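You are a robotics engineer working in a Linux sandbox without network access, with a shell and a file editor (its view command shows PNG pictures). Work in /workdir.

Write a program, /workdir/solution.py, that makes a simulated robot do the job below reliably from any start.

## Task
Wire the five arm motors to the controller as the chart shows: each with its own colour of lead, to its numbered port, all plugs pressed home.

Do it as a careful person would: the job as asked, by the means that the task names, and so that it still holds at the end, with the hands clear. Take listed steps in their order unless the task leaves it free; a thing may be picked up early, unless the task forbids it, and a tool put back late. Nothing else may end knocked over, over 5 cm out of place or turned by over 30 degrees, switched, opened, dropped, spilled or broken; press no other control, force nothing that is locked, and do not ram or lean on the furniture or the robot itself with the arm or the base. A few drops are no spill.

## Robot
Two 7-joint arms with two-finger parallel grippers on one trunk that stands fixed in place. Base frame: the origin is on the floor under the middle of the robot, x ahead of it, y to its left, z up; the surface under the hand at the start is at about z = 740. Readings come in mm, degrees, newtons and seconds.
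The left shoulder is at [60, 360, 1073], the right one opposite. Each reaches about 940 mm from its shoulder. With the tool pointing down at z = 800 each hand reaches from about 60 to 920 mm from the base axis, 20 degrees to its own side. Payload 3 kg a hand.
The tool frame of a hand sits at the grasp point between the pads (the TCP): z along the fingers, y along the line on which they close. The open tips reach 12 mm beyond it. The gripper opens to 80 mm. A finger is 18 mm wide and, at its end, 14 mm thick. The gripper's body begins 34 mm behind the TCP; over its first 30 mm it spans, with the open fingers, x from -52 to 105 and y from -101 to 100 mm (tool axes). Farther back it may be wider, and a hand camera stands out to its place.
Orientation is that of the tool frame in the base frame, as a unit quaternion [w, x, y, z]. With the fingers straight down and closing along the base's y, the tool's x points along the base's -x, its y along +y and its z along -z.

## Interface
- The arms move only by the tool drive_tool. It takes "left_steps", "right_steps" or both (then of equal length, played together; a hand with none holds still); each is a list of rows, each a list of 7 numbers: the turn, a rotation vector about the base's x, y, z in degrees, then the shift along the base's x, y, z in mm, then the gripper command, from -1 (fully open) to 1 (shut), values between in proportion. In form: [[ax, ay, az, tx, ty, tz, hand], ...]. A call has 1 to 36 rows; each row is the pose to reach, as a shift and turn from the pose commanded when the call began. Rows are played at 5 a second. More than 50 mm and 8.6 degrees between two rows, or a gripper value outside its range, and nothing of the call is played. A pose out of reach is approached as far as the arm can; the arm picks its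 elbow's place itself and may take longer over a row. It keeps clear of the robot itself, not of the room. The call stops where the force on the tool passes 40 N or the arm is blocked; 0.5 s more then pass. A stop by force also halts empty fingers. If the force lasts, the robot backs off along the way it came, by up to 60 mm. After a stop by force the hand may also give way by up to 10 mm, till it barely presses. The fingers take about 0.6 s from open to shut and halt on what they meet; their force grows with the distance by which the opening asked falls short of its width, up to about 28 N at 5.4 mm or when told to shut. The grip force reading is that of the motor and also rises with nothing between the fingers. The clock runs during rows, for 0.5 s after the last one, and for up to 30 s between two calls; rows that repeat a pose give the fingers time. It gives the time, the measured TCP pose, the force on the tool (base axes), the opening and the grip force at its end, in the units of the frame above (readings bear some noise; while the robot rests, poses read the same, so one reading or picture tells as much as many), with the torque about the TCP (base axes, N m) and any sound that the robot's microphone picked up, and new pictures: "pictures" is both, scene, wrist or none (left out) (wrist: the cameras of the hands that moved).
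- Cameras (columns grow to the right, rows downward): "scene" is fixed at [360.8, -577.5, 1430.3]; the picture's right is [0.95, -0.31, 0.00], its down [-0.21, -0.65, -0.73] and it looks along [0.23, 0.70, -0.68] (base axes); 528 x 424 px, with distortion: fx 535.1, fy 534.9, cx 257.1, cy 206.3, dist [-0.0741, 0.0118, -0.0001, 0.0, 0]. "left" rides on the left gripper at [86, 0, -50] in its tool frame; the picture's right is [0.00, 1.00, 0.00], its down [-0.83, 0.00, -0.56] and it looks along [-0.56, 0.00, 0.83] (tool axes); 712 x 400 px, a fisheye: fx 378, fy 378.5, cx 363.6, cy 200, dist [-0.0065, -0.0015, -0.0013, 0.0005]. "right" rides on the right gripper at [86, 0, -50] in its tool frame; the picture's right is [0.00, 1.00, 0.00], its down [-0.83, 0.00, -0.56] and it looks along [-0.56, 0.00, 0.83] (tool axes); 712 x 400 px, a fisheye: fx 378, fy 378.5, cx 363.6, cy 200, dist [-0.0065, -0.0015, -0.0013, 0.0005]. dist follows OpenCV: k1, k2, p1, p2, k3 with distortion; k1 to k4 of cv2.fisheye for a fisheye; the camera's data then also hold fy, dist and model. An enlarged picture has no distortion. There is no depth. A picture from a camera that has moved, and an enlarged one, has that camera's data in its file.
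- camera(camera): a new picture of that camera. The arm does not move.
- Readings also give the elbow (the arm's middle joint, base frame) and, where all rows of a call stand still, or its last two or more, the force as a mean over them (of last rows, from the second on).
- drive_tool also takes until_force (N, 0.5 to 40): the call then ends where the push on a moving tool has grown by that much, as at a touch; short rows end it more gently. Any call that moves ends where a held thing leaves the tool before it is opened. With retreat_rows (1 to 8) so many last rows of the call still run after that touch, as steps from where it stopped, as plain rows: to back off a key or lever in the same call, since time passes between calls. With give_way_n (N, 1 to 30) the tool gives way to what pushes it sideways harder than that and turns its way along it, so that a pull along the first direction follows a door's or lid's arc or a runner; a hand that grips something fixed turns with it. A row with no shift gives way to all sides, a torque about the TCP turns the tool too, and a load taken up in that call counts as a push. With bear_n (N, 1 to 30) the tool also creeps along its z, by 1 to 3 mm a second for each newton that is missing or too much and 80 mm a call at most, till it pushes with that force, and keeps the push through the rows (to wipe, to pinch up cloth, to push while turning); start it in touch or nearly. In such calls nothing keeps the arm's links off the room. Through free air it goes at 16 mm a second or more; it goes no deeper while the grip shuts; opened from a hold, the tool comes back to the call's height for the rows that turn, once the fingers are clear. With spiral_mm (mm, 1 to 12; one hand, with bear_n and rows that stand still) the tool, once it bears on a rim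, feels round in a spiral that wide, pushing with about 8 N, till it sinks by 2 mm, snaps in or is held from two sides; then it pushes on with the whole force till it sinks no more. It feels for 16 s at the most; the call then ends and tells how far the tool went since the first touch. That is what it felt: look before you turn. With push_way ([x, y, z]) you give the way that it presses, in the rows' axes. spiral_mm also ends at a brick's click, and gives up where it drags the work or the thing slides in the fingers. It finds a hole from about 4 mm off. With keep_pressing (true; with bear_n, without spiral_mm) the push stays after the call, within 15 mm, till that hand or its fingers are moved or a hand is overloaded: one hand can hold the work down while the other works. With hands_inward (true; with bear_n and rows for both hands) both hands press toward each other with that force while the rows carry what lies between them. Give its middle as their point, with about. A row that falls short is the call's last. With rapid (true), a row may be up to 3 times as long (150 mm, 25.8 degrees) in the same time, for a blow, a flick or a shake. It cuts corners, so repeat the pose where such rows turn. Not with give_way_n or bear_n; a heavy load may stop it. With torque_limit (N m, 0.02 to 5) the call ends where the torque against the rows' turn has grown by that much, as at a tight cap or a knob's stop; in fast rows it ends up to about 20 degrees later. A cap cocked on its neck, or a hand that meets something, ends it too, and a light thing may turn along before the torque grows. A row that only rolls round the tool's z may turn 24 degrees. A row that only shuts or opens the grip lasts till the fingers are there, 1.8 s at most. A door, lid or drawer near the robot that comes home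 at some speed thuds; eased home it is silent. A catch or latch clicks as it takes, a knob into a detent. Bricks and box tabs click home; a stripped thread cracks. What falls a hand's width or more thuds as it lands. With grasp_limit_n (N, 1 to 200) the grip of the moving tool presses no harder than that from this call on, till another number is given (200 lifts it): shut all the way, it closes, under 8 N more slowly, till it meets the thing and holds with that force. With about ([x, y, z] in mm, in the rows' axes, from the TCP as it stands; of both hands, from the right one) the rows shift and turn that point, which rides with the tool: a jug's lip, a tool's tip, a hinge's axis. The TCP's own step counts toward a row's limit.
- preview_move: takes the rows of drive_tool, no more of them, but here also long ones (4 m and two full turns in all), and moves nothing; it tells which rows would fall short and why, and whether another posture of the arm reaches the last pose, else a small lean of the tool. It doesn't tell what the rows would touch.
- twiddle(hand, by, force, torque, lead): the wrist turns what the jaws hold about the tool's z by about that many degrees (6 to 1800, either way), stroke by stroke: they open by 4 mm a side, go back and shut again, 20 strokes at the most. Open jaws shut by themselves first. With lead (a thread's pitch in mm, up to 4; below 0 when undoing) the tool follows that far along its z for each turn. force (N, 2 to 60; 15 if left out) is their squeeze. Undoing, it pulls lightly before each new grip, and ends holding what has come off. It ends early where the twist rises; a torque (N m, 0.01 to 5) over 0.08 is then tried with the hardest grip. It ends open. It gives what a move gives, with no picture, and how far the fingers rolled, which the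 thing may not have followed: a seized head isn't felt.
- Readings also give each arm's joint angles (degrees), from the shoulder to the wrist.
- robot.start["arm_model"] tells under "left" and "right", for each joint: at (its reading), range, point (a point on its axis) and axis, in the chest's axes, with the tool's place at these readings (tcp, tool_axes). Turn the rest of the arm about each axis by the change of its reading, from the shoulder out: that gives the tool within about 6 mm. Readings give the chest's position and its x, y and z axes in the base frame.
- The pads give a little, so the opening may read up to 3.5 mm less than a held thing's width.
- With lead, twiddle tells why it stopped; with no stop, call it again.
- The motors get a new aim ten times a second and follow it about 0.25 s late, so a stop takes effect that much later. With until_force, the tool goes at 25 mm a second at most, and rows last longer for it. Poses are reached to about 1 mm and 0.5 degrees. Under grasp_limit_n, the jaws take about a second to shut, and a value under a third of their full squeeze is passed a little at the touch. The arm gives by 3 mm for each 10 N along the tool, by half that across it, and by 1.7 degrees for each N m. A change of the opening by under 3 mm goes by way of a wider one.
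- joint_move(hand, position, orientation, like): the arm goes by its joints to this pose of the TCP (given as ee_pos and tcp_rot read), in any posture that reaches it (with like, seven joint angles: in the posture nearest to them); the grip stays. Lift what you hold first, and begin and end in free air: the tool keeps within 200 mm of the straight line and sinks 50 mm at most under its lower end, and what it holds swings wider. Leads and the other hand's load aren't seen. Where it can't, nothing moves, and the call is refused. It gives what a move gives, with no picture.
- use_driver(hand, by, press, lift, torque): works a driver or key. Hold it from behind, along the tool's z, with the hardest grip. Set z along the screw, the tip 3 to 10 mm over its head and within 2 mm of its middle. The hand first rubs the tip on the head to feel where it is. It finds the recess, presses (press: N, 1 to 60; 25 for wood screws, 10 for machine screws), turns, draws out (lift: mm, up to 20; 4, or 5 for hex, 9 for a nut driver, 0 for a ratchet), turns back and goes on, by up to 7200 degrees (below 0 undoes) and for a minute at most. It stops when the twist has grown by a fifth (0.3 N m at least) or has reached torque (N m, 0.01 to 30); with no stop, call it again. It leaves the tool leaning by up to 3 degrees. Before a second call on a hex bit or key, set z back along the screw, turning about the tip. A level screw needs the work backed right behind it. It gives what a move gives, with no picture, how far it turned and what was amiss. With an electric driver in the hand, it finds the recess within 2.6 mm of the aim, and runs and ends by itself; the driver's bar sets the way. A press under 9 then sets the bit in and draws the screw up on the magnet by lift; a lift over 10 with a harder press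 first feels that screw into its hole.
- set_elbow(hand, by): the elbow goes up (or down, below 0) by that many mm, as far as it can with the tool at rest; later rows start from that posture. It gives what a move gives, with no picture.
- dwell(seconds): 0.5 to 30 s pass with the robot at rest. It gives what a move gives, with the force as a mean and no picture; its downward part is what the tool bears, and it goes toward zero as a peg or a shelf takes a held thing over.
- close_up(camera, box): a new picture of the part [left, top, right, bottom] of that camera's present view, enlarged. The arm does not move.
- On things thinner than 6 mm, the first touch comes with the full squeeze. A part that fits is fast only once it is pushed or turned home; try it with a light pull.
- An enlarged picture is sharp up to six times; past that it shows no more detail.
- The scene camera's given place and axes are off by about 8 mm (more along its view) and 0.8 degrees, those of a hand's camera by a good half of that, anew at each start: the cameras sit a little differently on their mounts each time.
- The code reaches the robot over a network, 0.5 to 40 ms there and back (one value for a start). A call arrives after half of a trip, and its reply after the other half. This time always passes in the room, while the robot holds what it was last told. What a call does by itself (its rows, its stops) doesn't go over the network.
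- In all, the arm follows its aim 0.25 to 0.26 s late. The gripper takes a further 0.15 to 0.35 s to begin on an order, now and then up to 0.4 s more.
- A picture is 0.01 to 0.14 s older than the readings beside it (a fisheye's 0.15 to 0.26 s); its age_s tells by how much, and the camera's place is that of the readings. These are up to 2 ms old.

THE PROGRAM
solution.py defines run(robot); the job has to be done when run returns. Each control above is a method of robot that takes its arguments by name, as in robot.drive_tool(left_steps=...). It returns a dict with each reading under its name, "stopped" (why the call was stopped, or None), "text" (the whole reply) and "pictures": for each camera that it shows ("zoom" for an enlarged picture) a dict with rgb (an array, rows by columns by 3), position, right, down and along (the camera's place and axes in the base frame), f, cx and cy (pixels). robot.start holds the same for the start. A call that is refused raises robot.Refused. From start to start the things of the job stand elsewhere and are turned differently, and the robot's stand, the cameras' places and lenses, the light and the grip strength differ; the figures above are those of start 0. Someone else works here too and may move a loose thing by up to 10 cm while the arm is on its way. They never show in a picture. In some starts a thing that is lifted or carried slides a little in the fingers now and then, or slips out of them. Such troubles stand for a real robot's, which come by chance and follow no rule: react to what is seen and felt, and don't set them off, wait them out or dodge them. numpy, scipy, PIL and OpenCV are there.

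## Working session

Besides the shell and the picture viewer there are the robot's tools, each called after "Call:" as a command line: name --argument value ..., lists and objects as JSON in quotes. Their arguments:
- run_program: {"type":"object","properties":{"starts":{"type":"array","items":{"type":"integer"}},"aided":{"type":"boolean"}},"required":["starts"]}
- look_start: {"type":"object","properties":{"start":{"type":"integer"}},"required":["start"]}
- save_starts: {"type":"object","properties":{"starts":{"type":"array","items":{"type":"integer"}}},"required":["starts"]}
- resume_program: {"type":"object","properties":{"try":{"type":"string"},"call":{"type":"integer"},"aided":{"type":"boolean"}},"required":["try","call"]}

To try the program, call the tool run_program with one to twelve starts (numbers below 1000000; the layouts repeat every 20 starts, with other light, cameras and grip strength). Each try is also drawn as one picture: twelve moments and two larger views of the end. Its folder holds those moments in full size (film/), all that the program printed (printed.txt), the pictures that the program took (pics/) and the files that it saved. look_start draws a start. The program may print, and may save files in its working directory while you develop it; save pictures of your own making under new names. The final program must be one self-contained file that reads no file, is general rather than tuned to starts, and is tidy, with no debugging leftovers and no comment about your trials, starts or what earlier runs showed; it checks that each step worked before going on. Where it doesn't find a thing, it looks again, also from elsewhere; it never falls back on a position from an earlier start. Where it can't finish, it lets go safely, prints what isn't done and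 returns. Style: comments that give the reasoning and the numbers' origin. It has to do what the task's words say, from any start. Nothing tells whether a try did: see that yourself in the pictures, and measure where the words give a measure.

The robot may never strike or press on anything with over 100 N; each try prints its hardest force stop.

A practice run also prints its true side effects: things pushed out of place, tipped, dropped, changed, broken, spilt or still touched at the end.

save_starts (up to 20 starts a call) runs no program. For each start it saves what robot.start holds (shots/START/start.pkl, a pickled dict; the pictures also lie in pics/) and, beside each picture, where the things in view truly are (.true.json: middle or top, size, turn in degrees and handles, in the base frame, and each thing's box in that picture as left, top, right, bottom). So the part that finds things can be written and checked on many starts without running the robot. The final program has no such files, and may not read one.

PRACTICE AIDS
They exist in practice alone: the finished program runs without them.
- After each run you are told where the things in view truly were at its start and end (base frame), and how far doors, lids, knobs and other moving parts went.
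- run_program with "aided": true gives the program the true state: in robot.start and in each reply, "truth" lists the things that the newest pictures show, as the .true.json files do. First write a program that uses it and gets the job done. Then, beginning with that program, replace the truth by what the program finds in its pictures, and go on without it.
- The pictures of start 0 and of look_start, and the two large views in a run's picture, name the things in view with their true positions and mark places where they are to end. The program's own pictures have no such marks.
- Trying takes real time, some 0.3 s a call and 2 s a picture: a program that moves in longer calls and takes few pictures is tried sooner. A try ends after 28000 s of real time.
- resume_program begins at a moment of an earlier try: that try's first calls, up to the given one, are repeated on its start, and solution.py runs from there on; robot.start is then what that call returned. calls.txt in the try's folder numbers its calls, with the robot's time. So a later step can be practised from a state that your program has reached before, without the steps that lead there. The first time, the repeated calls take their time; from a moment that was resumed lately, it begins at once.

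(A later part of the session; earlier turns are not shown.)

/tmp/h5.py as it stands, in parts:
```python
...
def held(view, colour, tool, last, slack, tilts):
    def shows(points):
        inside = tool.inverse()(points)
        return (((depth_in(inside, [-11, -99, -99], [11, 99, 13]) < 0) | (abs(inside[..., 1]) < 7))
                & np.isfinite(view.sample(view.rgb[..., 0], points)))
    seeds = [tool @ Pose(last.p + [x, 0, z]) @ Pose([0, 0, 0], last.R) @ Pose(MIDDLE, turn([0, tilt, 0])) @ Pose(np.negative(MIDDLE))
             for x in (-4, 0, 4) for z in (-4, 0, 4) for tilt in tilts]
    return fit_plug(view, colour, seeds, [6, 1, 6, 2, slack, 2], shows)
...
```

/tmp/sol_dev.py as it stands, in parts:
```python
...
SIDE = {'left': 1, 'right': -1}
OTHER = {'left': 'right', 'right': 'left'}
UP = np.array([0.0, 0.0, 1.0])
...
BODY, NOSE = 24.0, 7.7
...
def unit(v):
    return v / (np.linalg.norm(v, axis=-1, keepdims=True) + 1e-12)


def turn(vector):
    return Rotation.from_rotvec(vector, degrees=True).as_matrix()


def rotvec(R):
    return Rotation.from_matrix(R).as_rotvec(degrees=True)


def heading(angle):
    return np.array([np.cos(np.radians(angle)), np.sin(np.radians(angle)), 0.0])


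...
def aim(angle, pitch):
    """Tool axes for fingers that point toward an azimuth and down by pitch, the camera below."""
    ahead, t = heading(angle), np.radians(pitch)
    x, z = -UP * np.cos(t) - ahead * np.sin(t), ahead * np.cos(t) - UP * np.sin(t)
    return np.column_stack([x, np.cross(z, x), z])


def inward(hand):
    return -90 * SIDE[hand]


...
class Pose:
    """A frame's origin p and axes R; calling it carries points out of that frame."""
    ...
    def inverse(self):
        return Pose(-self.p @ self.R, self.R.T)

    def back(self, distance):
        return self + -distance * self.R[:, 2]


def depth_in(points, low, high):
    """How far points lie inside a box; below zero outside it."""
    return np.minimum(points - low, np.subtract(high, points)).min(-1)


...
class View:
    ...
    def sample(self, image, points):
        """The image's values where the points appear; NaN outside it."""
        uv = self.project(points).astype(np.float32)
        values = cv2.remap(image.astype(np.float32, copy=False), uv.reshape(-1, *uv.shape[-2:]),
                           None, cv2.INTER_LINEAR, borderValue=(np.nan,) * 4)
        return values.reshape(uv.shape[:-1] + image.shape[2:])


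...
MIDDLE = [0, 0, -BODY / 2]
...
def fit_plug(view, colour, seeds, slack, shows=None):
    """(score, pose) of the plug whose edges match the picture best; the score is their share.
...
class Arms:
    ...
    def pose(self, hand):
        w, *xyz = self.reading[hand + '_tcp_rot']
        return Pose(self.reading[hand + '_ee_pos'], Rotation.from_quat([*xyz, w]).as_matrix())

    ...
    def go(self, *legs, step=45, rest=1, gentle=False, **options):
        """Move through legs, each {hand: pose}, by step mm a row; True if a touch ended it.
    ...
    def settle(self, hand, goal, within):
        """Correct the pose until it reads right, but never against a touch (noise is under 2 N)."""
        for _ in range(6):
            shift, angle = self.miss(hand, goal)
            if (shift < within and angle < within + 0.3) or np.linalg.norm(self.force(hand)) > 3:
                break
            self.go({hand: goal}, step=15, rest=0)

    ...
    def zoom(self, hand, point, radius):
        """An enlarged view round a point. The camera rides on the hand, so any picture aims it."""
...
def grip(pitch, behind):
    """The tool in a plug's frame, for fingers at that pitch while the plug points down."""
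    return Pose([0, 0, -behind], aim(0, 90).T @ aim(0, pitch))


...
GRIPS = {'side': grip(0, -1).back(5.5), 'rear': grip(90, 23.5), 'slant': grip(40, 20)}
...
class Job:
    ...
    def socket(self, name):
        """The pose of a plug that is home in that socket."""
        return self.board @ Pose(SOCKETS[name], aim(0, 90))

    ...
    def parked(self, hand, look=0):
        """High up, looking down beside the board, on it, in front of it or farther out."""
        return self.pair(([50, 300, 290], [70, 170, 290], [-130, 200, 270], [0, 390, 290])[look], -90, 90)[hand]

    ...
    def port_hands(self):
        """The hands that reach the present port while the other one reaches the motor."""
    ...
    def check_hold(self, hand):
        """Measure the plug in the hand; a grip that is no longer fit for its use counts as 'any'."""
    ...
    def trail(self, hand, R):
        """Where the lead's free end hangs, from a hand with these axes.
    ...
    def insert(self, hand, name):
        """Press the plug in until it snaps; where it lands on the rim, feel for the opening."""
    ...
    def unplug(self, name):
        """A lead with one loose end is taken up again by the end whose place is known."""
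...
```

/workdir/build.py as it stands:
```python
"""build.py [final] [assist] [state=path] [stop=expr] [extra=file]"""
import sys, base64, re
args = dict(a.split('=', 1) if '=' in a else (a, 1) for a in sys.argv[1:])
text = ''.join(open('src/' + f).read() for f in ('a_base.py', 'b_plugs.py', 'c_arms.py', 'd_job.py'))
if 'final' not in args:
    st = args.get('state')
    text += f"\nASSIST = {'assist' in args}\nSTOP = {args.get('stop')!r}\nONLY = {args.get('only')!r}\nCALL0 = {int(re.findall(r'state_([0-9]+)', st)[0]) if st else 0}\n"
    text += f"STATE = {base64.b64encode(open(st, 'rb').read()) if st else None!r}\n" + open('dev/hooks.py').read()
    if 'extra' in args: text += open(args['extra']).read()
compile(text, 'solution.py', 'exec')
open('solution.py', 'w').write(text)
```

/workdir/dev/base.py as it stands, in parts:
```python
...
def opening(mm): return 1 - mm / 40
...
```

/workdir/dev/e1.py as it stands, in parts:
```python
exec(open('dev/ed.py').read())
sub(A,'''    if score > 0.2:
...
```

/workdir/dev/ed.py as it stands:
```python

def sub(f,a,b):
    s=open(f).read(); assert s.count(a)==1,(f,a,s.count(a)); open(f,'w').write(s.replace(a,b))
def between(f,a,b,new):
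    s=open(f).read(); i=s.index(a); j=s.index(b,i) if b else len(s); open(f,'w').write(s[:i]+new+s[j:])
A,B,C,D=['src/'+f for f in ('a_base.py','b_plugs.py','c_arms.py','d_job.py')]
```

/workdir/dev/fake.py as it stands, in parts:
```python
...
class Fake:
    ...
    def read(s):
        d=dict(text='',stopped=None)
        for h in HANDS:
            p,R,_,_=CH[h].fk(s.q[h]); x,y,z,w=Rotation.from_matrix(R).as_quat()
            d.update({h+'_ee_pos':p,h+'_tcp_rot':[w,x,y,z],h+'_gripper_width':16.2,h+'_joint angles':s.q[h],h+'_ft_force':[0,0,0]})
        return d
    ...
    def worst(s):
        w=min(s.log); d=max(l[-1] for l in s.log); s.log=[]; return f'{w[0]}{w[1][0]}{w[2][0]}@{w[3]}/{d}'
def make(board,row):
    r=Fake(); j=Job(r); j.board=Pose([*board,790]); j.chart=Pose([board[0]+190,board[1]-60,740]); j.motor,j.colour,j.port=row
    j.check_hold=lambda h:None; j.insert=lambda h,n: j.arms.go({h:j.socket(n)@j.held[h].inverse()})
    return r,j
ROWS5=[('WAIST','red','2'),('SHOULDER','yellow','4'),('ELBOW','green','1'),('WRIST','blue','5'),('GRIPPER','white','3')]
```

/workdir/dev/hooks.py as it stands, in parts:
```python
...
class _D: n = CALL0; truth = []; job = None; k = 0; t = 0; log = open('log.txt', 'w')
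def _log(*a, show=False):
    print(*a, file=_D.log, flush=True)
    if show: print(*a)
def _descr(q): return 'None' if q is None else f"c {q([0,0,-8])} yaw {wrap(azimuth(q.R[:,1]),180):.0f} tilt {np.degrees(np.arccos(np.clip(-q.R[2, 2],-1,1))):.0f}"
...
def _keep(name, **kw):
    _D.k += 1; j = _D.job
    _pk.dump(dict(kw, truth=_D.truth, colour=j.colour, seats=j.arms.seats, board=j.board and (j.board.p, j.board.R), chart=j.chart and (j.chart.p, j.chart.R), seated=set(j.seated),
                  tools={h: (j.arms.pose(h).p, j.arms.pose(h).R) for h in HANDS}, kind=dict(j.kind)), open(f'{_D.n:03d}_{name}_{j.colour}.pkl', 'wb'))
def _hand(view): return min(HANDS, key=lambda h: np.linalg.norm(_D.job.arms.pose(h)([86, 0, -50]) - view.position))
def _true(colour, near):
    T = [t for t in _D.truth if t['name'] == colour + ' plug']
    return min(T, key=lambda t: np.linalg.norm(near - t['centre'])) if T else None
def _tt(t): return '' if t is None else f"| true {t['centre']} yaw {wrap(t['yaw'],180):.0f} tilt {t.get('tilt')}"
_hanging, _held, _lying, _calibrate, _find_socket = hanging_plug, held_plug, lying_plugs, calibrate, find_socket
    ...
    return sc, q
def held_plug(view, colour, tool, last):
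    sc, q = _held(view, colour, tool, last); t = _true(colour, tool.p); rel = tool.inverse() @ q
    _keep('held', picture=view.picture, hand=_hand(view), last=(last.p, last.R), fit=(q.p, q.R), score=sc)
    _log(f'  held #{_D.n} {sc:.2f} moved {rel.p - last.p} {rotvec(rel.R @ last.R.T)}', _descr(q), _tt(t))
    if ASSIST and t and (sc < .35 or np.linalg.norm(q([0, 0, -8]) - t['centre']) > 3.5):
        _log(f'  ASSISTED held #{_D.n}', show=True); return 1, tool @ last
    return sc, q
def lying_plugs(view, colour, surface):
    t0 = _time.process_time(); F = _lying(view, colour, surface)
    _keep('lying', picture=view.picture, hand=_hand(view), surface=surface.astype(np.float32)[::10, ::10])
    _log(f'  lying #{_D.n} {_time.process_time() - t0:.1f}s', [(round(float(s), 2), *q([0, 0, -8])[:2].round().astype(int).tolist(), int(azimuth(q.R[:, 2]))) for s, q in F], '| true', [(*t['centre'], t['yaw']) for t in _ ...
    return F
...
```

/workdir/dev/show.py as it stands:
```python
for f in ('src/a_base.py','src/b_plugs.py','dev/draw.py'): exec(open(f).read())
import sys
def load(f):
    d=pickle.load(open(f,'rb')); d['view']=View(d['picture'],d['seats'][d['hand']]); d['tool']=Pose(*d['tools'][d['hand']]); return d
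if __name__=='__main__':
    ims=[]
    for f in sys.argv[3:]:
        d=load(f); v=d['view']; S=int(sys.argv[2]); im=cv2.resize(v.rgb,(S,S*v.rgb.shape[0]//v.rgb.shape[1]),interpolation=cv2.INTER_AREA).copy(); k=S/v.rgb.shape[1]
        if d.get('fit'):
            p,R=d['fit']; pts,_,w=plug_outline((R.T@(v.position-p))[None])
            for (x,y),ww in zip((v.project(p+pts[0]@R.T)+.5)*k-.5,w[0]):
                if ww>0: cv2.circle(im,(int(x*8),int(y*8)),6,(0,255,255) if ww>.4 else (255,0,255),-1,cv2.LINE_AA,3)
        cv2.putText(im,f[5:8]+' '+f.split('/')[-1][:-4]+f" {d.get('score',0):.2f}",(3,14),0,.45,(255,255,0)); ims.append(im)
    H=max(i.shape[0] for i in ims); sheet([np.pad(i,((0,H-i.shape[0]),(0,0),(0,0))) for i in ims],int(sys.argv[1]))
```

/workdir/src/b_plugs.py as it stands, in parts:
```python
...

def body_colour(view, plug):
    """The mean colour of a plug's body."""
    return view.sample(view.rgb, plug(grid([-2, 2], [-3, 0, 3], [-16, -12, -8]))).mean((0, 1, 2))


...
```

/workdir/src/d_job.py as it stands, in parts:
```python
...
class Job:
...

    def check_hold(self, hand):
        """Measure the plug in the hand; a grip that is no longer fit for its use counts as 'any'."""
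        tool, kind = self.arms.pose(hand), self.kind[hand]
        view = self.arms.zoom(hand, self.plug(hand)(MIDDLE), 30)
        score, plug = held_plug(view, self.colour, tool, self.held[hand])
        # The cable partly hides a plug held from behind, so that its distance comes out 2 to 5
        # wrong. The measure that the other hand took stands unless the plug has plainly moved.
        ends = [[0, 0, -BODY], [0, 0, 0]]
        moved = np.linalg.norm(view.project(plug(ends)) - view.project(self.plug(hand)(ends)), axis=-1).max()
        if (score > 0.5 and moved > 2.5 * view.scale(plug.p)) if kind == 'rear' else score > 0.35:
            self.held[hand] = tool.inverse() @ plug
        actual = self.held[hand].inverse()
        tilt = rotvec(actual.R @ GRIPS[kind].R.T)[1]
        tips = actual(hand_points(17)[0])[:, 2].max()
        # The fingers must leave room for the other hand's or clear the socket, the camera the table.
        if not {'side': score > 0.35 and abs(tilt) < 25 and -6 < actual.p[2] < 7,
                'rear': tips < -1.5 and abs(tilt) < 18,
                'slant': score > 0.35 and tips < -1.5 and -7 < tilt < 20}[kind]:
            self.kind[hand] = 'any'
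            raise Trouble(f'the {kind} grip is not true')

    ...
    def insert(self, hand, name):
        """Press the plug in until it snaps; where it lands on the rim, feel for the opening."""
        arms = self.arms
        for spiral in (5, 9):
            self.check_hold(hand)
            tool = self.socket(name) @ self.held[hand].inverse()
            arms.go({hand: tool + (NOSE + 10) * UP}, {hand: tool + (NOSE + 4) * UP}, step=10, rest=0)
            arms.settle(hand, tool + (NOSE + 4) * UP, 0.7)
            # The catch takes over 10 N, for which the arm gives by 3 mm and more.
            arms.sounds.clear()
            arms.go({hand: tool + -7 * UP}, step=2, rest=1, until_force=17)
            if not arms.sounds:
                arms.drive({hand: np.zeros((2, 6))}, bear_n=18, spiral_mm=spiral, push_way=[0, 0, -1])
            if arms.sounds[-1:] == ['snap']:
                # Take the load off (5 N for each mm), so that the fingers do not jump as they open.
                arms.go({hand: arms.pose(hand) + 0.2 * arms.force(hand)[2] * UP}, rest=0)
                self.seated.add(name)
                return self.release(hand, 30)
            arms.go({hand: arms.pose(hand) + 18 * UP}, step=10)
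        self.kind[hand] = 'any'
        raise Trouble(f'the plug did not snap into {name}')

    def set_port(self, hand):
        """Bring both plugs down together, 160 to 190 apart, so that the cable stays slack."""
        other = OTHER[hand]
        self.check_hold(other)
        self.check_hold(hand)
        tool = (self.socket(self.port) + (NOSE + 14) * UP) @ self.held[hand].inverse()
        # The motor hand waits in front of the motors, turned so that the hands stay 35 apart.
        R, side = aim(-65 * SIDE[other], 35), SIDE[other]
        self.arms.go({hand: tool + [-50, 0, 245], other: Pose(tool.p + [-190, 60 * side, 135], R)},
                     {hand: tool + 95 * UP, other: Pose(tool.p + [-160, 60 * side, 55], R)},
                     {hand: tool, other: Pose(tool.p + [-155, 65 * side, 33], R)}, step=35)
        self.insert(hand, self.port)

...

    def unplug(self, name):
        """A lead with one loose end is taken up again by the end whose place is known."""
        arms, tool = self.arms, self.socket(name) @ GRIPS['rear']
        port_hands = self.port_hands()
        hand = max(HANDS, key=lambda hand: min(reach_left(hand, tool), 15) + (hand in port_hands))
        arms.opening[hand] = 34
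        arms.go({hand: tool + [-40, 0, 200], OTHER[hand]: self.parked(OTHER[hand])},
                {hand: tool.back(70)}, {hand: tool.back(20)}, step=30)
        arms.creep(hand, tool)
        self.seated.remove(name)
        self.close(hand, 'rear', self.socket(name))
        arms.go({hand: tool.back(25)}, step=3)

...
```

View /workdir/m.png

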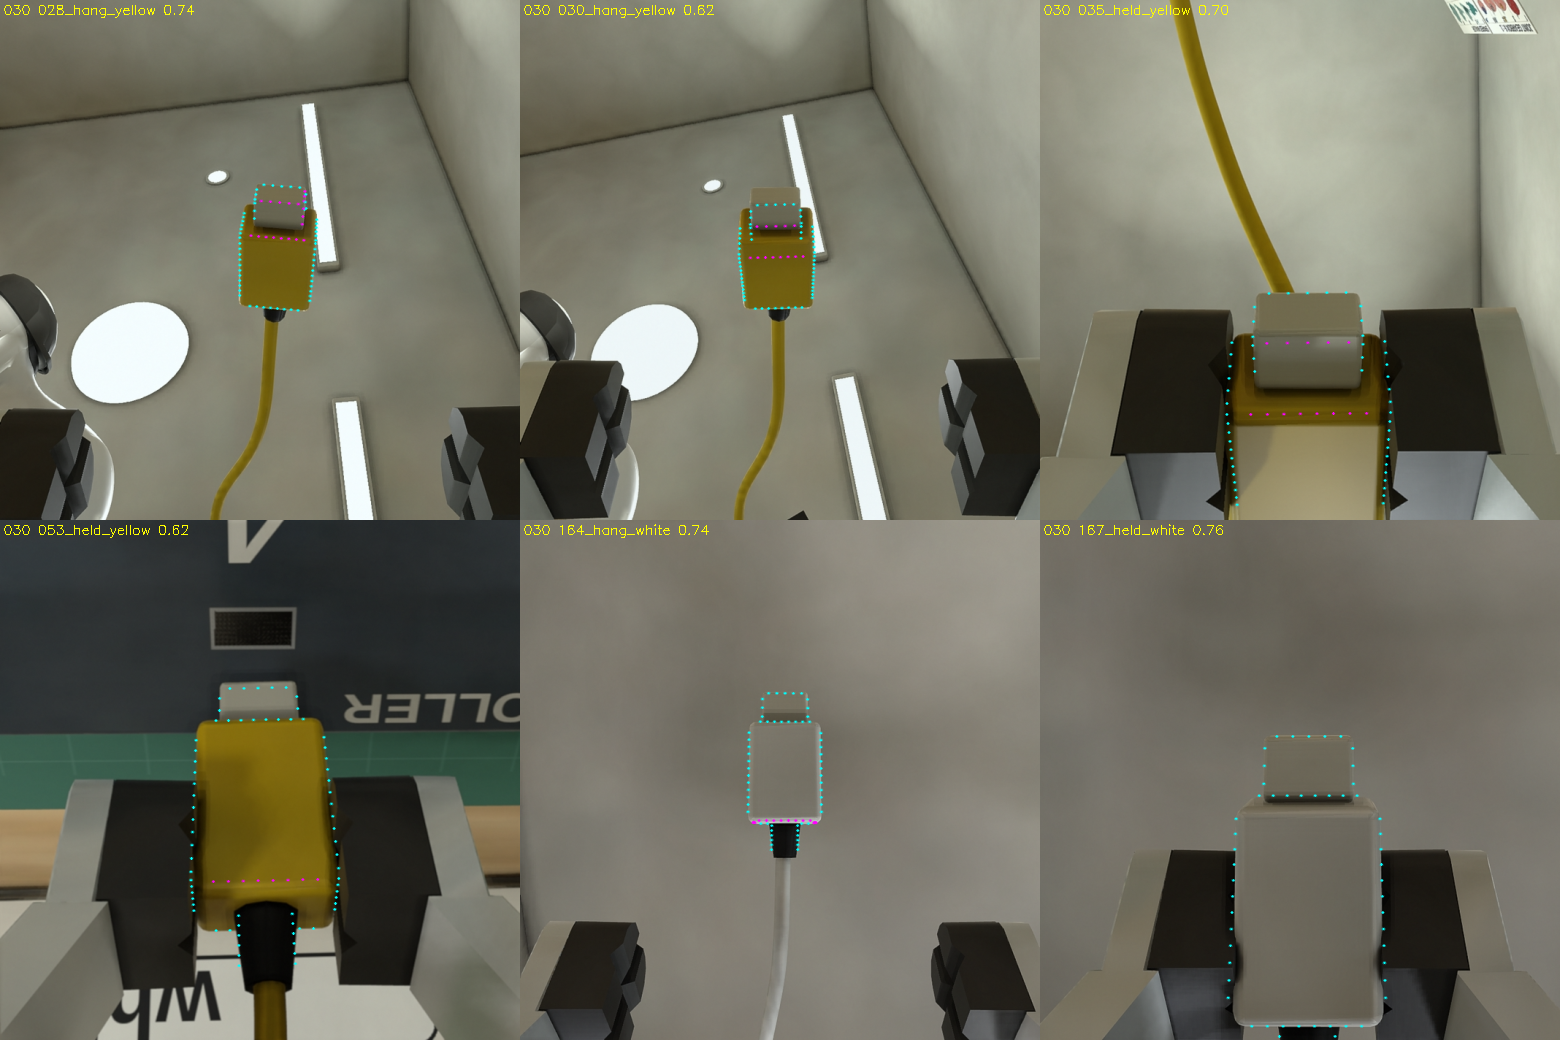

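```bash
cd /workdir && python3 - <<'E'
exec(open('dev/ed.py').read())
between(B,"def held_plug(","def body_colour",'''def held_plug(view, colour, tool, last, slack, shifts=(0,), tilts=(0,)):
    """(score, pose) of a plug between the pads; it can only have slid or turned in their plane."""
    def shows(points):
        # The pads dent the outline, and the fingers hide what lies behind them.
        ways = np.multiply.outer(np.arange(0, 40, 3), unit(view.position - points))
        sight = tool.inverse()(points + ways)
        sight[..., 1] = abs(sight[..., 1])
        return ((depth_in(sight, [-11, 7, -99], [11, 25, 13]).max(0) < 0)
                & np.isfinite(view.sample(view.rgb[..., 0], points)))

    seeds = [tool @ (last + [x, 0, z]) @ Pose(MIDDLE, turn([0, tilt, 0])).back(-BODY / 2)
             for x, z, tilt in itertools.product(shifts, shifts, tilts)]
    return fit_plug(view, colour, seeds, slack, shows)


''')
between(D,"    def check_hold(","        actual = self.held",'''    def check_hold(self, hand, from_aside=False):
        """Measure the plug in the hand; a grip that is no longer fit for its use counts as 'any'.

        A hand's own camera lies in the plane of its pads, where it can mistake a lean by 10,
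        enough to jam the plug. The other hand's camera, looking from aside, shows it well.
        """
        tool, kind = self.arms.pose(hand), self.kind[hand]

        def measure(eye, *search):
            view = self.arms.zoom(eye, self.plug(hand)(MIDDLE), 34)
            score, plug = held_plug(view, self.colour, tool, self.held[hand], *search)
            if score > 0.35:
                self.held[hand] = tool.inverse() @ plug
            return score > 0.35

        if from_aside:
            seen = measure(OTHER[hand], [6, 0.8, 6, 1.5, 10, 1.5], (-4, 0, 4), (-12, 0, 12))
            seen |= measure(hand, [0.7, 1, 0.4, 2, 0.7, 2])
        else:
            seen = measure(hand, [6, 1, 6, 2, 8, 2], (-4, 0, 4))
''')
sub(D,"{'side': score > 0.35 and abs","{'side': seen and abs")
sub(D,"'slant': score > 0.35 and tips","'slant': seen and tips")
sub(D,'''            self.check_hold(hand)
            tool = self.socket(name) @ self.held[hand].inverse()
''','''            tool = self.socket(name) @ self.held[hand].inverse()
''')
sub(D,'''            arms.go({hand: arms.pose(hand) + 18 * UP}, step=10)
''','''            arms.go({hand: arms.pose(hand) + 18 * UP}, step=10)
            self.check_hold(hand)
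''')
between(D,"    def set_port(","    def unplug(",'''    def over(self, hand, name, height):
        """The hand's pose that has its plug's nose that high over a socket."""
        return (self.socket(name) + (NOSE + height) * UP) @ self.held[hand].inverse()

    def set_port(self, hand):
        """Bring both plugs down together, 160 to 190 apart, so that the cable stays slack."""
        arms, other = self.arms, OTHER[hand]
        self.check_hold(other)
        tool = self.over(hand, self.port, 14)
        # The motor hand waits in front of the motors, turned so that the hands stay 35 apart.
        R, side = aim(-65 * SIDE[other], 35), SIDE[other]
        arms.go({hand: tool + [-50, 0, 245], other: Pose(tool.p + [-190, 60 * side, 135], R)},
                {hand: tool + 115 * UP, other: Pose(tool.p + [-155, 85 * side, 110], R)}, step=35)
        self.check_hold(hand, from_aside=True)  # up here no cable of another lead is in the way
        tool = self.over(hand, self.port, 14)
        arms.go({hand: tool, other: Pose(tool.p + [-155, 65 * side, 33], R)}, step=35)
        self.insert(hand, self.port)

    def set_motor(self, hand):
        """The port hand measures the other's grip, and clears away while that swings to the front."""
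        arms, other, side = self.arms, OTHER[hand], SIDE[hand]
        wait = arms.pose(hand) + 17 * UP
        # This puts the camera 260 from the plug, 45 to the side of its face.
        eye = Pose(wait.p - 160 * heading(70 * side) + 80 * UP, aim(70 * side, 55))
        arms.opening[other] = 30
        arms.go({other: arms.pose(other) + [-20, 0, 150]},
                {other: Pose(eye.p + [60, -30 * side, 60], aim(50 * side, 75)), hand: wait}, {other: eye})
        self.check_hold(hand, from_aside=True)
        # Kept steep, the wrist has the range for the swing.
        steep = Pose(wait.p + [-5, -30 * side, 0], aim(-40 * side, 72))
        over = self.over(hand, self.motor, 22)
        arms.go({other: eye + [40, -100 * side, 80]}, {other: self.parked(other), hand: steep},
                {hand: Pose(over.p + [-30, 0, 25], aim(0, 65))}, {hand: over})
        self.insert(hand, self.motor)
        away = arms.pose(hand).back(60)
        arms.go({hand: away}, {hand: Pose(away.p + 130 * UP, aim(0, 75))})

''')
sub(D,'''            tool = self.socket(name) @ self.held[hand].inverse()
            arms.go({hand: tool + (NOSE + 10) * UP}, {hand: tool + (NOSE + 4) * UP}, step=10, rest=0)
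            arms.settle(hand, tool + (NOSE + 4) * UP, 0.7)
''','''            arms.go(*[{hand: self.over(hand, name, height)} for height in (10, 4)], step=10, rest=0)
            arms.settle(hand, self.over(hand, name, 4), 0.7)
''')
sub(D,"arms.go({hand: tool + -7 * UP}, step=2","arms.go({hand: self.over(hand, name, -NOSE - 7)}, step=2")
sub(D,"        arms.opening[other] = 30\n","")
H='dev/hooks.py'
between(H,"def held_plug(","def lying_plugs",'''def held_plug(view, colour, tool, last, *search):
    sc, q = _held(view, colour, tool, last, *search); t = _true(colour, tool.p); rel = tool.inverse() @ q
    eye = _hand(view); own = np.linalg.norm(_D.job.arms.pose(eye).p - tool.p) < 1
    _keep('held' if own else 'aside', picture=view.picture, hand=eye, last=(last.p, last.R), fit=(q.p, q.R), score=sc, search=search)
    _log(f'  {"held" if own else "aside"} #{_D.n} {sc:.2f} moved {rel.p - last.p} {rotvec(rel.R @ last.R.T)}', _descr(q), _tt(t))
    return sc, q
''')
E
cat > /tmp/q.py <<'E'
exec(open('dev/fake.py').read())
for board in ((580,40),(580,-10),(580,-60),(630,-60),(630,40)):
  for row in ROWS5:
    r,j=make(board,row); j.check_hold=lambda *a,**k:None
    for hand in j.port_hands():
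        r,j=make(board,row); j.check_hold=lambda *a,**k:None; other=OTHER[hand]
        j.held={hand:GRIPS['rear'].inverse(),other:GRIPS['slant'].inverse()}
        try:
            spot=Pose([440,90*SIDE[hand],1190],aim(-76*SIDE[other],90)); R=aim(inward(hand),100)
            j.arms.go({hand:Pose(spot.p-j.trail(hand,R),R),other:(spot@grip(28,20)).back(140)}); j.arms.go({other:spot@grip(28,20)}); r.log=[]
            j.set_port(hand); a=r.worst(); j.set_motor(other); b=r.worst()
            print(board,row[1],hand,a,b,r.q[hand].round(),r.q[other].round())
        except Exception as e: print(board,row[1],hand,'FAIL',e)
E
python3 /tmp/q.py
```

```text
(580, 40) red left 25hb@3/190 34bb@2/350 [ 30.   4. -29. 113.   2.  64. -90.] [ 96.  43. -57.  95.  31.  51.  33.]
(580, 40) yellow left 24hb@3/190 49bb@2/453 [ 22.   4. -20. 113.   1.  64. -89.] [ 99.  36. -60. 107.  28.  45.  29.]
(580, 40) green left 26hb@3/190 27bb@2/407 [ 32.   4. -31. 113.   2.  64. -90.] [108.  37. -71. 117.  36.  43.  19.]
(580, 40) blue left 24hb@3/190 57bb@2/509 [ 15.   4. -13. 113.   1.  64. -89.] [112.  31. -77. 126.  34.  39.  15.]
(580, 40) blue right 25bh@3/190 39bb@2/363 [ 24.   5. -14. 111.   1.  64. -81.] [109.  35. -73. 120.  36.  42.  17.]
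(580, 40) white left 25hb@3/190 41bb@2/505 [ 27.   4. -25. 113.   2.  64. -89.] [116.  30. -85. 133.  37.  37.   7.]
(580, 40) white right 25bh@3/190 49lb@9/400 [ 15.   5.  -5. 111.   1.  64. -80.] [104.  38. -65. 110.  34.  45.  24.]
(580, -10) red left 25hb@3/190 40bb@2/350 [ 30.   5. -23. 112.   2.  64. -84.] [ 99.  38. -59. 105.  29.  46.  29.]
(580, -10) yellow left 24hb@3/190 55bb@2/453 [ 19.   4. -12. 112.   1.  64. -84.] [103.  32. -65. 116.  28.  41.  25.]
(580, -10) yellow right 25bh@3/190 41bb@2/454 [ 21.   4. -17. 112.   1.  64. -86.] [116.  38. -83. 128.  45.  42.   5.]
(580, -10) green left 25hb@3/190 32bb@2/407 [ 33.   5. -26. 112.   2.  64. -85.] [111.  34. -76. 124.  37.  40.  14.]
(580, -10) green right 25bh@3/190 63bb@0/509 [  3.   4.   2. 112.  -0.  64. -85.] [111.  37. -76. 121.  39.  43.  14.]
(580, -10) blue right 25bh@4/190 34bb@2/363 [ 23.   4. -19. 112.   1.  64. -86.] [105.  38. -67. 112.  35.  45.  22.]
(580, -10) white right 25bh@3/190 46lb@9/400 [ 17.   4. -13. 112.   1.  64. -86.] [ 99.  42. -61. 101.  33.  49.  29.]
(580, -60) red left 24hb@3/190 46bb@2/350 [ 28.   6. -17. 110.   2.  64. -79.] [103.  33. -64. 114.  29.  42.  26.]
(580, -60) red right 25bh@3/190 51bb@2/505 [ 14.   4. -14. 113.   1.  64. -91.] [116.  37. -85. 130.  45.  42.   4.]
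(580, -60) yellow right 25bh@4/190 35bb@2/454 [ 21.   4. -21. 113.   1.  64. -91.] [112.  36. -77. 123.  39.  42.  13.]
(580, -60) green left 25hb@3/190 38bb@2/407 [ 33.   6. -21. 110.   2.  64. -80.] [115.  34. -83. 130.  41.  40.   6.]
(580, -60) green right 25bh@3/190 59bb@0/509 [  8.   3.  -8. 113.   1.  64. -90.] [106.  37. -68. 114.  35.  44.  22.]
(580, -60) blue right 26bh@3/190 30bb@2/363 [ 22.   4. -23. 113.   2.  64. -91.] [102.  43. -64. 103.  36.  49.  26.]
(580, -60) white right 25bh@3/190 43bb@2/400 [ 18.   4. -19. 113.   1.  64. -91.] [ 95.  47. -57.  90.  33.  53.  33.]
(630, -60) red left 24hb@3/190 41bb@2/350 [ 20.  14. -10.  98.   3.  67. -81.] [ 93.  39. -60. 105.  32.  46.  21.]
(630, -60) red right 25bh@3/190 46bb@2/505 [  5.  12.  -6. 101.   1.  66. -91.] [103.  38. -76. 121.  44.  43.   3.]
(630, -60) yellow right 26bh@3/190 34bb@2/454 [ 11.  12. -12. 101.   3.  67. -92.] [101.  40. -71. 114.  42.  45.  10.]
(630, -60) green left 25hb@3/190 35bb@2/407 [ 23.  15. -13.  98.   4.  67. -81.] [103.  37. -76. 121.  43.  42.   4.]
(630, -60) blue right 26bh@3/190 33bb@2/363 [ 12.  12. -14. 101.   3.  67. -92.] [ 93.  47. -61.  94.  38.  52.  24.]
(630, -60) white right 25bh@3/190 39bb@2/400 [  9.  12. -10. 101.   2.  67. -91.] [ 87.  52. -56.  80.  36.  58.  31.]
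(630, 40) red left 25hb@3/190 31bb@2/350 [ 20.  13. -20. 101.   5.  67. -91.] [ 87.  48. -54.  85.  33.  54.  30.]
(630, 40) yellow left 24hb@3/190 44bb@2/453 [ 13.  12. -12. 101.   3.  67. -90.] [ 91.  41. -57.  98.  32.  48.  25.]
(630, 40) green left 26hb@3/190 28bb@2/407 [ 21.  13. -21. 101.   5.  67. -92.] [ 96.  39. -65. 108.  36.  45.  17.]
(630, 40) blue right 25bh@3/190 37bb@2/363 [ 15.  14.  -6.  99.   2.  67. -82.] [ 98.  40. -68. 111.  39.  46.  14.]
(630, 40) white left 25hb@3/190 37bb@2/505 [ 17.  13. -17. 101.   4.  67. -91.] [103.  35. -77. 124.  42.  41.   1.]
(630, 40) white right 25bh@3/190 49lb@9/400 [  7.  14.   2.  99.  -1.  67. -80.] [ 95.  44. -63. 101.  38.  49.  20.]
```

```bash
cd /workdir && python3 build.py only=white,blue
```

```text
(no output)
```

Call:
run_program --starts '[64,71]' --aided true

```text
start 64: the program ran to its end; ended at 332 s after 151 calls; force stops 0; side effects: none; picture: runs/032_start64/film.png
truly, at the start (base frame, mm): red motor lead middle [659.0, 269.0, 743.0]; red plug middle [632.0, 189.0, 746.0], turned -4.0 degrees; red plug middle [676.0, 186.0, 746.0], turned -4.0 degrees; yellow motor lead middle [686.0, -317.0, 743.0]; yellow plug middle [652.0, -238.0, 746.0], turned 8.0 degrees; yellow plug middle [696.0, -232.0, 746.0], turned 8.0 degrees; green motor lead middle [556.0, 299.0, 743.0]; green plug middle [522.0, 221.0, 746.0], turned -8.0 degrees; green plug middle [565.0, 214.0, 746.0], turned -8.0 degrees; blue motor lead middle [460.0, -280.0, 743.0]; blue plug middle [462.0, -196.0, 746.0], turned -17.0 degrees; blue plug middle [504.0, -208.0, 746.0], turned -17.0 degrees; white motor lead middle [774.0, 249.0, 743.0]; white plug middle [765.0, 165.0, 746.0],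 turned 9.0 degrees; white plug middle [809.0, 172.0, 746.0], turned 9.0 degrees; rumpled club t-shirt middle [610.0, -521.0, 777.0]
truly, at the end (base frame, mm): red motor lead middle [650.0, 270.0, 743.0]; red plug middle [632.0, 189.0, 746.0], turned 0.0 degrees; red plug middle [675.0, 188.0, 746.0], turned 6.0 degrees; yellow motor lead middle [686.0, -317.0, 743.0]; yellow plug middle [652.0, -238.0, 746.0], turned 8.0 degrees; yellow plug middle [696.0, -232.0, 746.0], turned 8.0 degrees; green motor lead middle [556.0, 299.0, 743.0]; green plug middle [522.0, 221.0, 746.0], turned -8.0 degrees; green plug middle [565.0, 214.0, 746.0], turned -8.0 degrees; blue motor lead middle [635.0, -95.0, 819.0]; blue plug middle [690.0, -133.0, 798.0], turned 90.0 degrees; blue plug middle [583.0, -72.0, 799.0], turned 90.0 degrees; white motor lead middle [641.0, -76.0, 814.0]; white plug middle [690.0, -9.0, 798.0], turned -90.0 degrees; white plug middle [581.0, -134.0, 798.0], turned 90.0 degrees; wiring chart middle [857.0, -96.0, 873.0], turned -98.0 degrees
  calibrated (array([581.6,  -9.4, 789.9]), np.float64(-0.04), {'left': array([ 0.8, -3.5,  2.5,  0.1,  0.2,  0. ]), 'right': array([ 4.6,  2. ,  1.4, -0.2,  0.5,  0. ])}) from [577.3 -13.3 790. ] in 4.2s
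  chart [767.1 -84.3 739.9] WAr2 SHy4 ELg1 WRb5 GRw3
  home #148 blue [581.5 -71.4 789.9] None
  home #150 blue [581.5 -71.4 789.9] None
stopped by hook
END #151 t331.2 real 774s cpu 113s ['3', '5', 'GRIPPER', 'WRIST']

start 71: the program ran to its end; ended at 332 s after 151 calls; force stops 0; side effects: none; picture: runs/032_start71/film.png
truly, at the start (base frame, mm): red motor lead middle [711.0, 305.0, 743.0]; red plug middle [686.0, 224.0, 746.0], turned -2.0 degrees; red plug middle [730.0, 223.0, 746.0], turned -2.0 degrees; yellow motor lead middle [708.0, -321.0, 743.0]; yellow plug middle [704.0, -236.0, 746.0], turned -13.0 degrees; yellow plug middle [747.0, -246.0, 746.0], turned -13.0 degrees; green motor lead middle [561.0, 281.0, 743.0]; green plug middle [522.0, 205.0, 746.0], turned -12.0 degrees; green plug middle [566.0, 196.0, 746.0], turned -12.0 degrees; blue motor lead middle [650.0, -312.0, 743.0]; blue plug middle [608.0, -238.0, 746.0], turned 14.0 degrees; blue plug middle [651.0, -227.0, 746.0], turned 17.0 degrees; white motor lead middle [840.0, 309.0, 743.0]; white plug middle [812.0, 229.0, 746.0], turned -4.0 degrees; white plug middle [856.0, 226.0, 746.0], turned -4.0 degrees; rumpled club t-shirt middle [660.0, -521.0, 777.0]
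truly, at the end (base frame, mm): red motor lead middle [706.0, 306.0, 743.0]; red plug middle [686.0, 224.0, 746.0], turned -1.0 degrees; red plug middle [730.0, 224.0, 746.0], turned 5.0 degrees; yellow motor lead middle [708.0, -321.0, 743.0]; yellow plug middle [704.0, -236.0, 746.0], turned -12.0 degrees; yellow plug middle [747.0, -246.0, 746.0], turned -13.0 degrees; green motor lead middle [561.0, 281.0, 743.0]; green plug middle [522.0, 205.0, 746.0], turned -12.0 degrees; green plug middle [566.0, 196.0, 746.0], turned -12.0 degrees; blue motor lead middle [675.0, -101.0, 833.0]; blue plug middle [740.0, -133.0, 798.0], turned 90.0 degrees; blue plug middle [631.0, -72.0, 798.0], turned 90.0 degrees; white motor lead middle [695.0, -81.0, 820.0]; white plug middle [740.0, -9.0, 798.0], turned -90.0 degrees; white plug middle [631.0, -134.0, 798.0], turned 89.0 degrees; rumpled club t-shirt middle [660.0, -521.0, 777.0]
  calibrated (array([630.7, -10. , 790. ]), np.float64(0.06), {'left': array([-0.5, -3. ,  9.1, -0.1,  0.8, -0.1]), 'right': array([ 1.8,  0.2, -2.7,  0.1,  0.3,  0.1])}) from [632.  -18.7 790. ] in 3.9s
  chart [812.9 -81.7 740. ] WAr2 SHy4 ELg1 WRb5 GRw3
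stopped by hook
END #151 t331.7 real 767s cpu 117s ['3', '5', 'GRIPPER', 'WRIST']
```

```bash
cd /workdir && grep -hE "aside|held|spiral" runs/032_*/log.txt | sed -E 's/ +/ /g' | cut -c1-170; python3 dev/show.py 4 400 runs/032_*/*_aside_*.pkl
```

```text
 held #53 0.77 moved [-0.6 0.5 -0.1] [0.1 0. 0.2] c [ 452.7 -10.7 1044.7] yaw -0 tilt 35 | true [452.0, -10.0, 1044.0] yaw 0 tilt 36
 held #68 0.82 moved [ 1.2 0.8 -1.8] [-0.2 -4.7 0.3] c [ 443.6 -91.1 1195.5] yaw 22 tilt 15 | true [442.0, -90.0, 1195.0] yaw 22 tilt 14
 aside #70 0.53 moved [-0.5 0.1 1.8] [-0. -1.2 -0.1] c [691.1 -9.9 933.5] yaw -90 tilt 1 | true [691.0, -10.0, 934.0] yaw -89 tilt 2
 held #71 0.47 moved [-0.1 -0.1 -0. ] [-0. 0. 0.1] c [691.1 -10. 933.5] yaw -90 tilt 1 | true [691.0, -10.0, 934.0] yaw -89 tilt 1
 aside #79 0.57 moved [ 1.6 -0.1 -1.4] [ 0.1 0.4 -0.1] c [535.6 58.6 873.3] yaw 25 tilt 12 | true [535.0, 58.0, 874.0] yaw 26 tilt 12
 held #80 0.60 moved [-0.1 0. 0.2] [ 0.2 0. -0.1] c [535.8 58.4 873.3] yaw 25 tilt 12 | true [535.0, 58.0, 874.0] yaw 26 tilt 12
 held #110 0.77 moved [ 3.6 0.5 -4.7] [ 0. -0.4 0.2] c [ 451.9 -3.7 1045.1] yaw -0 tilt 34 | true [451.0, -5.0, 1044.0] yaw 0 tilt 37
 held #125 0.85 moved [-0.4 0.9 -0.7] [ 0.3 -3.8 -0. ] c [ 441.5 -90.6 1196.3] yaw 22 tilt 19 | true [440.0, -89.0, 1196.0] yaw 23 tilt 17
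 aside #127 0.52 moved [-0.6 0. 0.4] [-0.1 -3.4 -0.1] c [ 690.8 -133.4 934.1] yaw -90 tilt 4 | true [690.0, -133.0, 934.0] yaw -89 tilt 4
 held #128 0.34 moved [-0.1 0.2 -0. ] [0.1 0.1 0.1] c [ 690.8 -133.1 934.1] yaw -90 tilt 4 | true [690.0, -133.0, 935.0] yaw -89 tilt 4
 aside #135 0.59 moved [ 2.6 -0.1 -1.3] [ 0. -7.1 -0. ] c [536.2 -65.7 872.1] yaw 25 tilt 19 | true [536.0, -68.0, 873.0] yaw 25 tilt 11
 held #136 0.45 moved [-0.1 0. -0.1] [ 0.4 0. -0.2] c [536.2 -65.6 872.3] yaw 25 tilt 19 | true [536.0, -68.0, 873.0] yaw 25 tilt 11
 held #49 0.79 moved [-0.5 -0.4 -0.5] [ 0. 0.2 -0.2] c [ 479. -8.2 1044.5] yaw -0 tilt 35 | true [479.0, -7.0, 1044.0] yaw 0 tilt 36
 held #64 0.79 moved [-1. -0.3 0.8] [-0.1 -4.4 -0. ] c [ 442.8 -91.8 1196.9] yaw 11 tilt 13 | true [443.0, -90.0, 1197.0] yaw 11 tilt 14
 aside #66 0.57 moved [0.2 0.1 1. ] [-0. -0.4 -0.1] c [737.5 -9.8 933.5] yaw -89 tilt 0 | true [738.0, -10.0, 934.0] yaw -89 tilt 1
 held #67 0.45 moved [-0.1 -0.4 -0. ] [ 0.1 0. -0. ] c [737.6 -10.2 933.5] yaw -89 tilt 0 | true [738.0, -10.0, 934.0] yaw -89 tilt 1
 aside #77 0.58 moved [ 1.1 0.1 -1.5] [ 0.1 -0.4 -0.2] c [583.8 53.9 873.8] yaw 25 tilt 12 | true [584.0, 54.0, 874.0] yaw 25 tilt 13
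 held #78 0.63 moved [ 0.1 -0. 0.2] [-0.1 -0. 0. ] c [583.8 53.8 873.6] yaw 25 tilt 12 | true [584.0, 54.0, 874.0] yaw 25 tilt 13
 held #108 0.77 moved [-0.1 -0.4 -1.5] [-0. 0.6 -0.2] c [ 480.3 -9. 1044.6] yaw -0 tilt 36 | true [481.0, -8.0, 1044.0] yaw 0 tilt 36
 held #123 0.84 moved [-0.7 -0.5 0. ] [-0.1 -5. 0. ] c [ 436.4 -94.6 1197.2] yaw 19 tilt 17 | true [436.0, -93.0, 1197.0] yaw 19 tilt 17
 aside #125 0.53 moved [0.4 0. 1.8] [ 0.1 -2. -0.2] c [ 737.5 -134.6 933.5] yaw -89 tilt 2 | true [739.0, -135.0, 934.0] yaw -89 tilt 0
 held #126 0.33 moved [-0.6 -0.1 -0.2] [-0.1 0. -0. ] c [ 738.2 -134.7 933.7] yaw -89 tilt 2 | true [739.0, -135.0, 934.0] yaw -89 tilt 0
 aside #136 0.51 moved [ 1.3 0.1 -2.1] [-0.1 0.5 -0. ] c [585.9 -68.6 877.2] yaw 25 tilt 13 | true [586.0, -69.0, 877.0] yaw 25 tilt 13
 held #137 0.38 moved [-0. 0.2 0.1] [ 0.1 -0. -0. ] c [586.1 -68.6 877.2] yaw 25 tilt 13 | true [586.0, -68.0, 877.0] yaw 25 tilt 13
```

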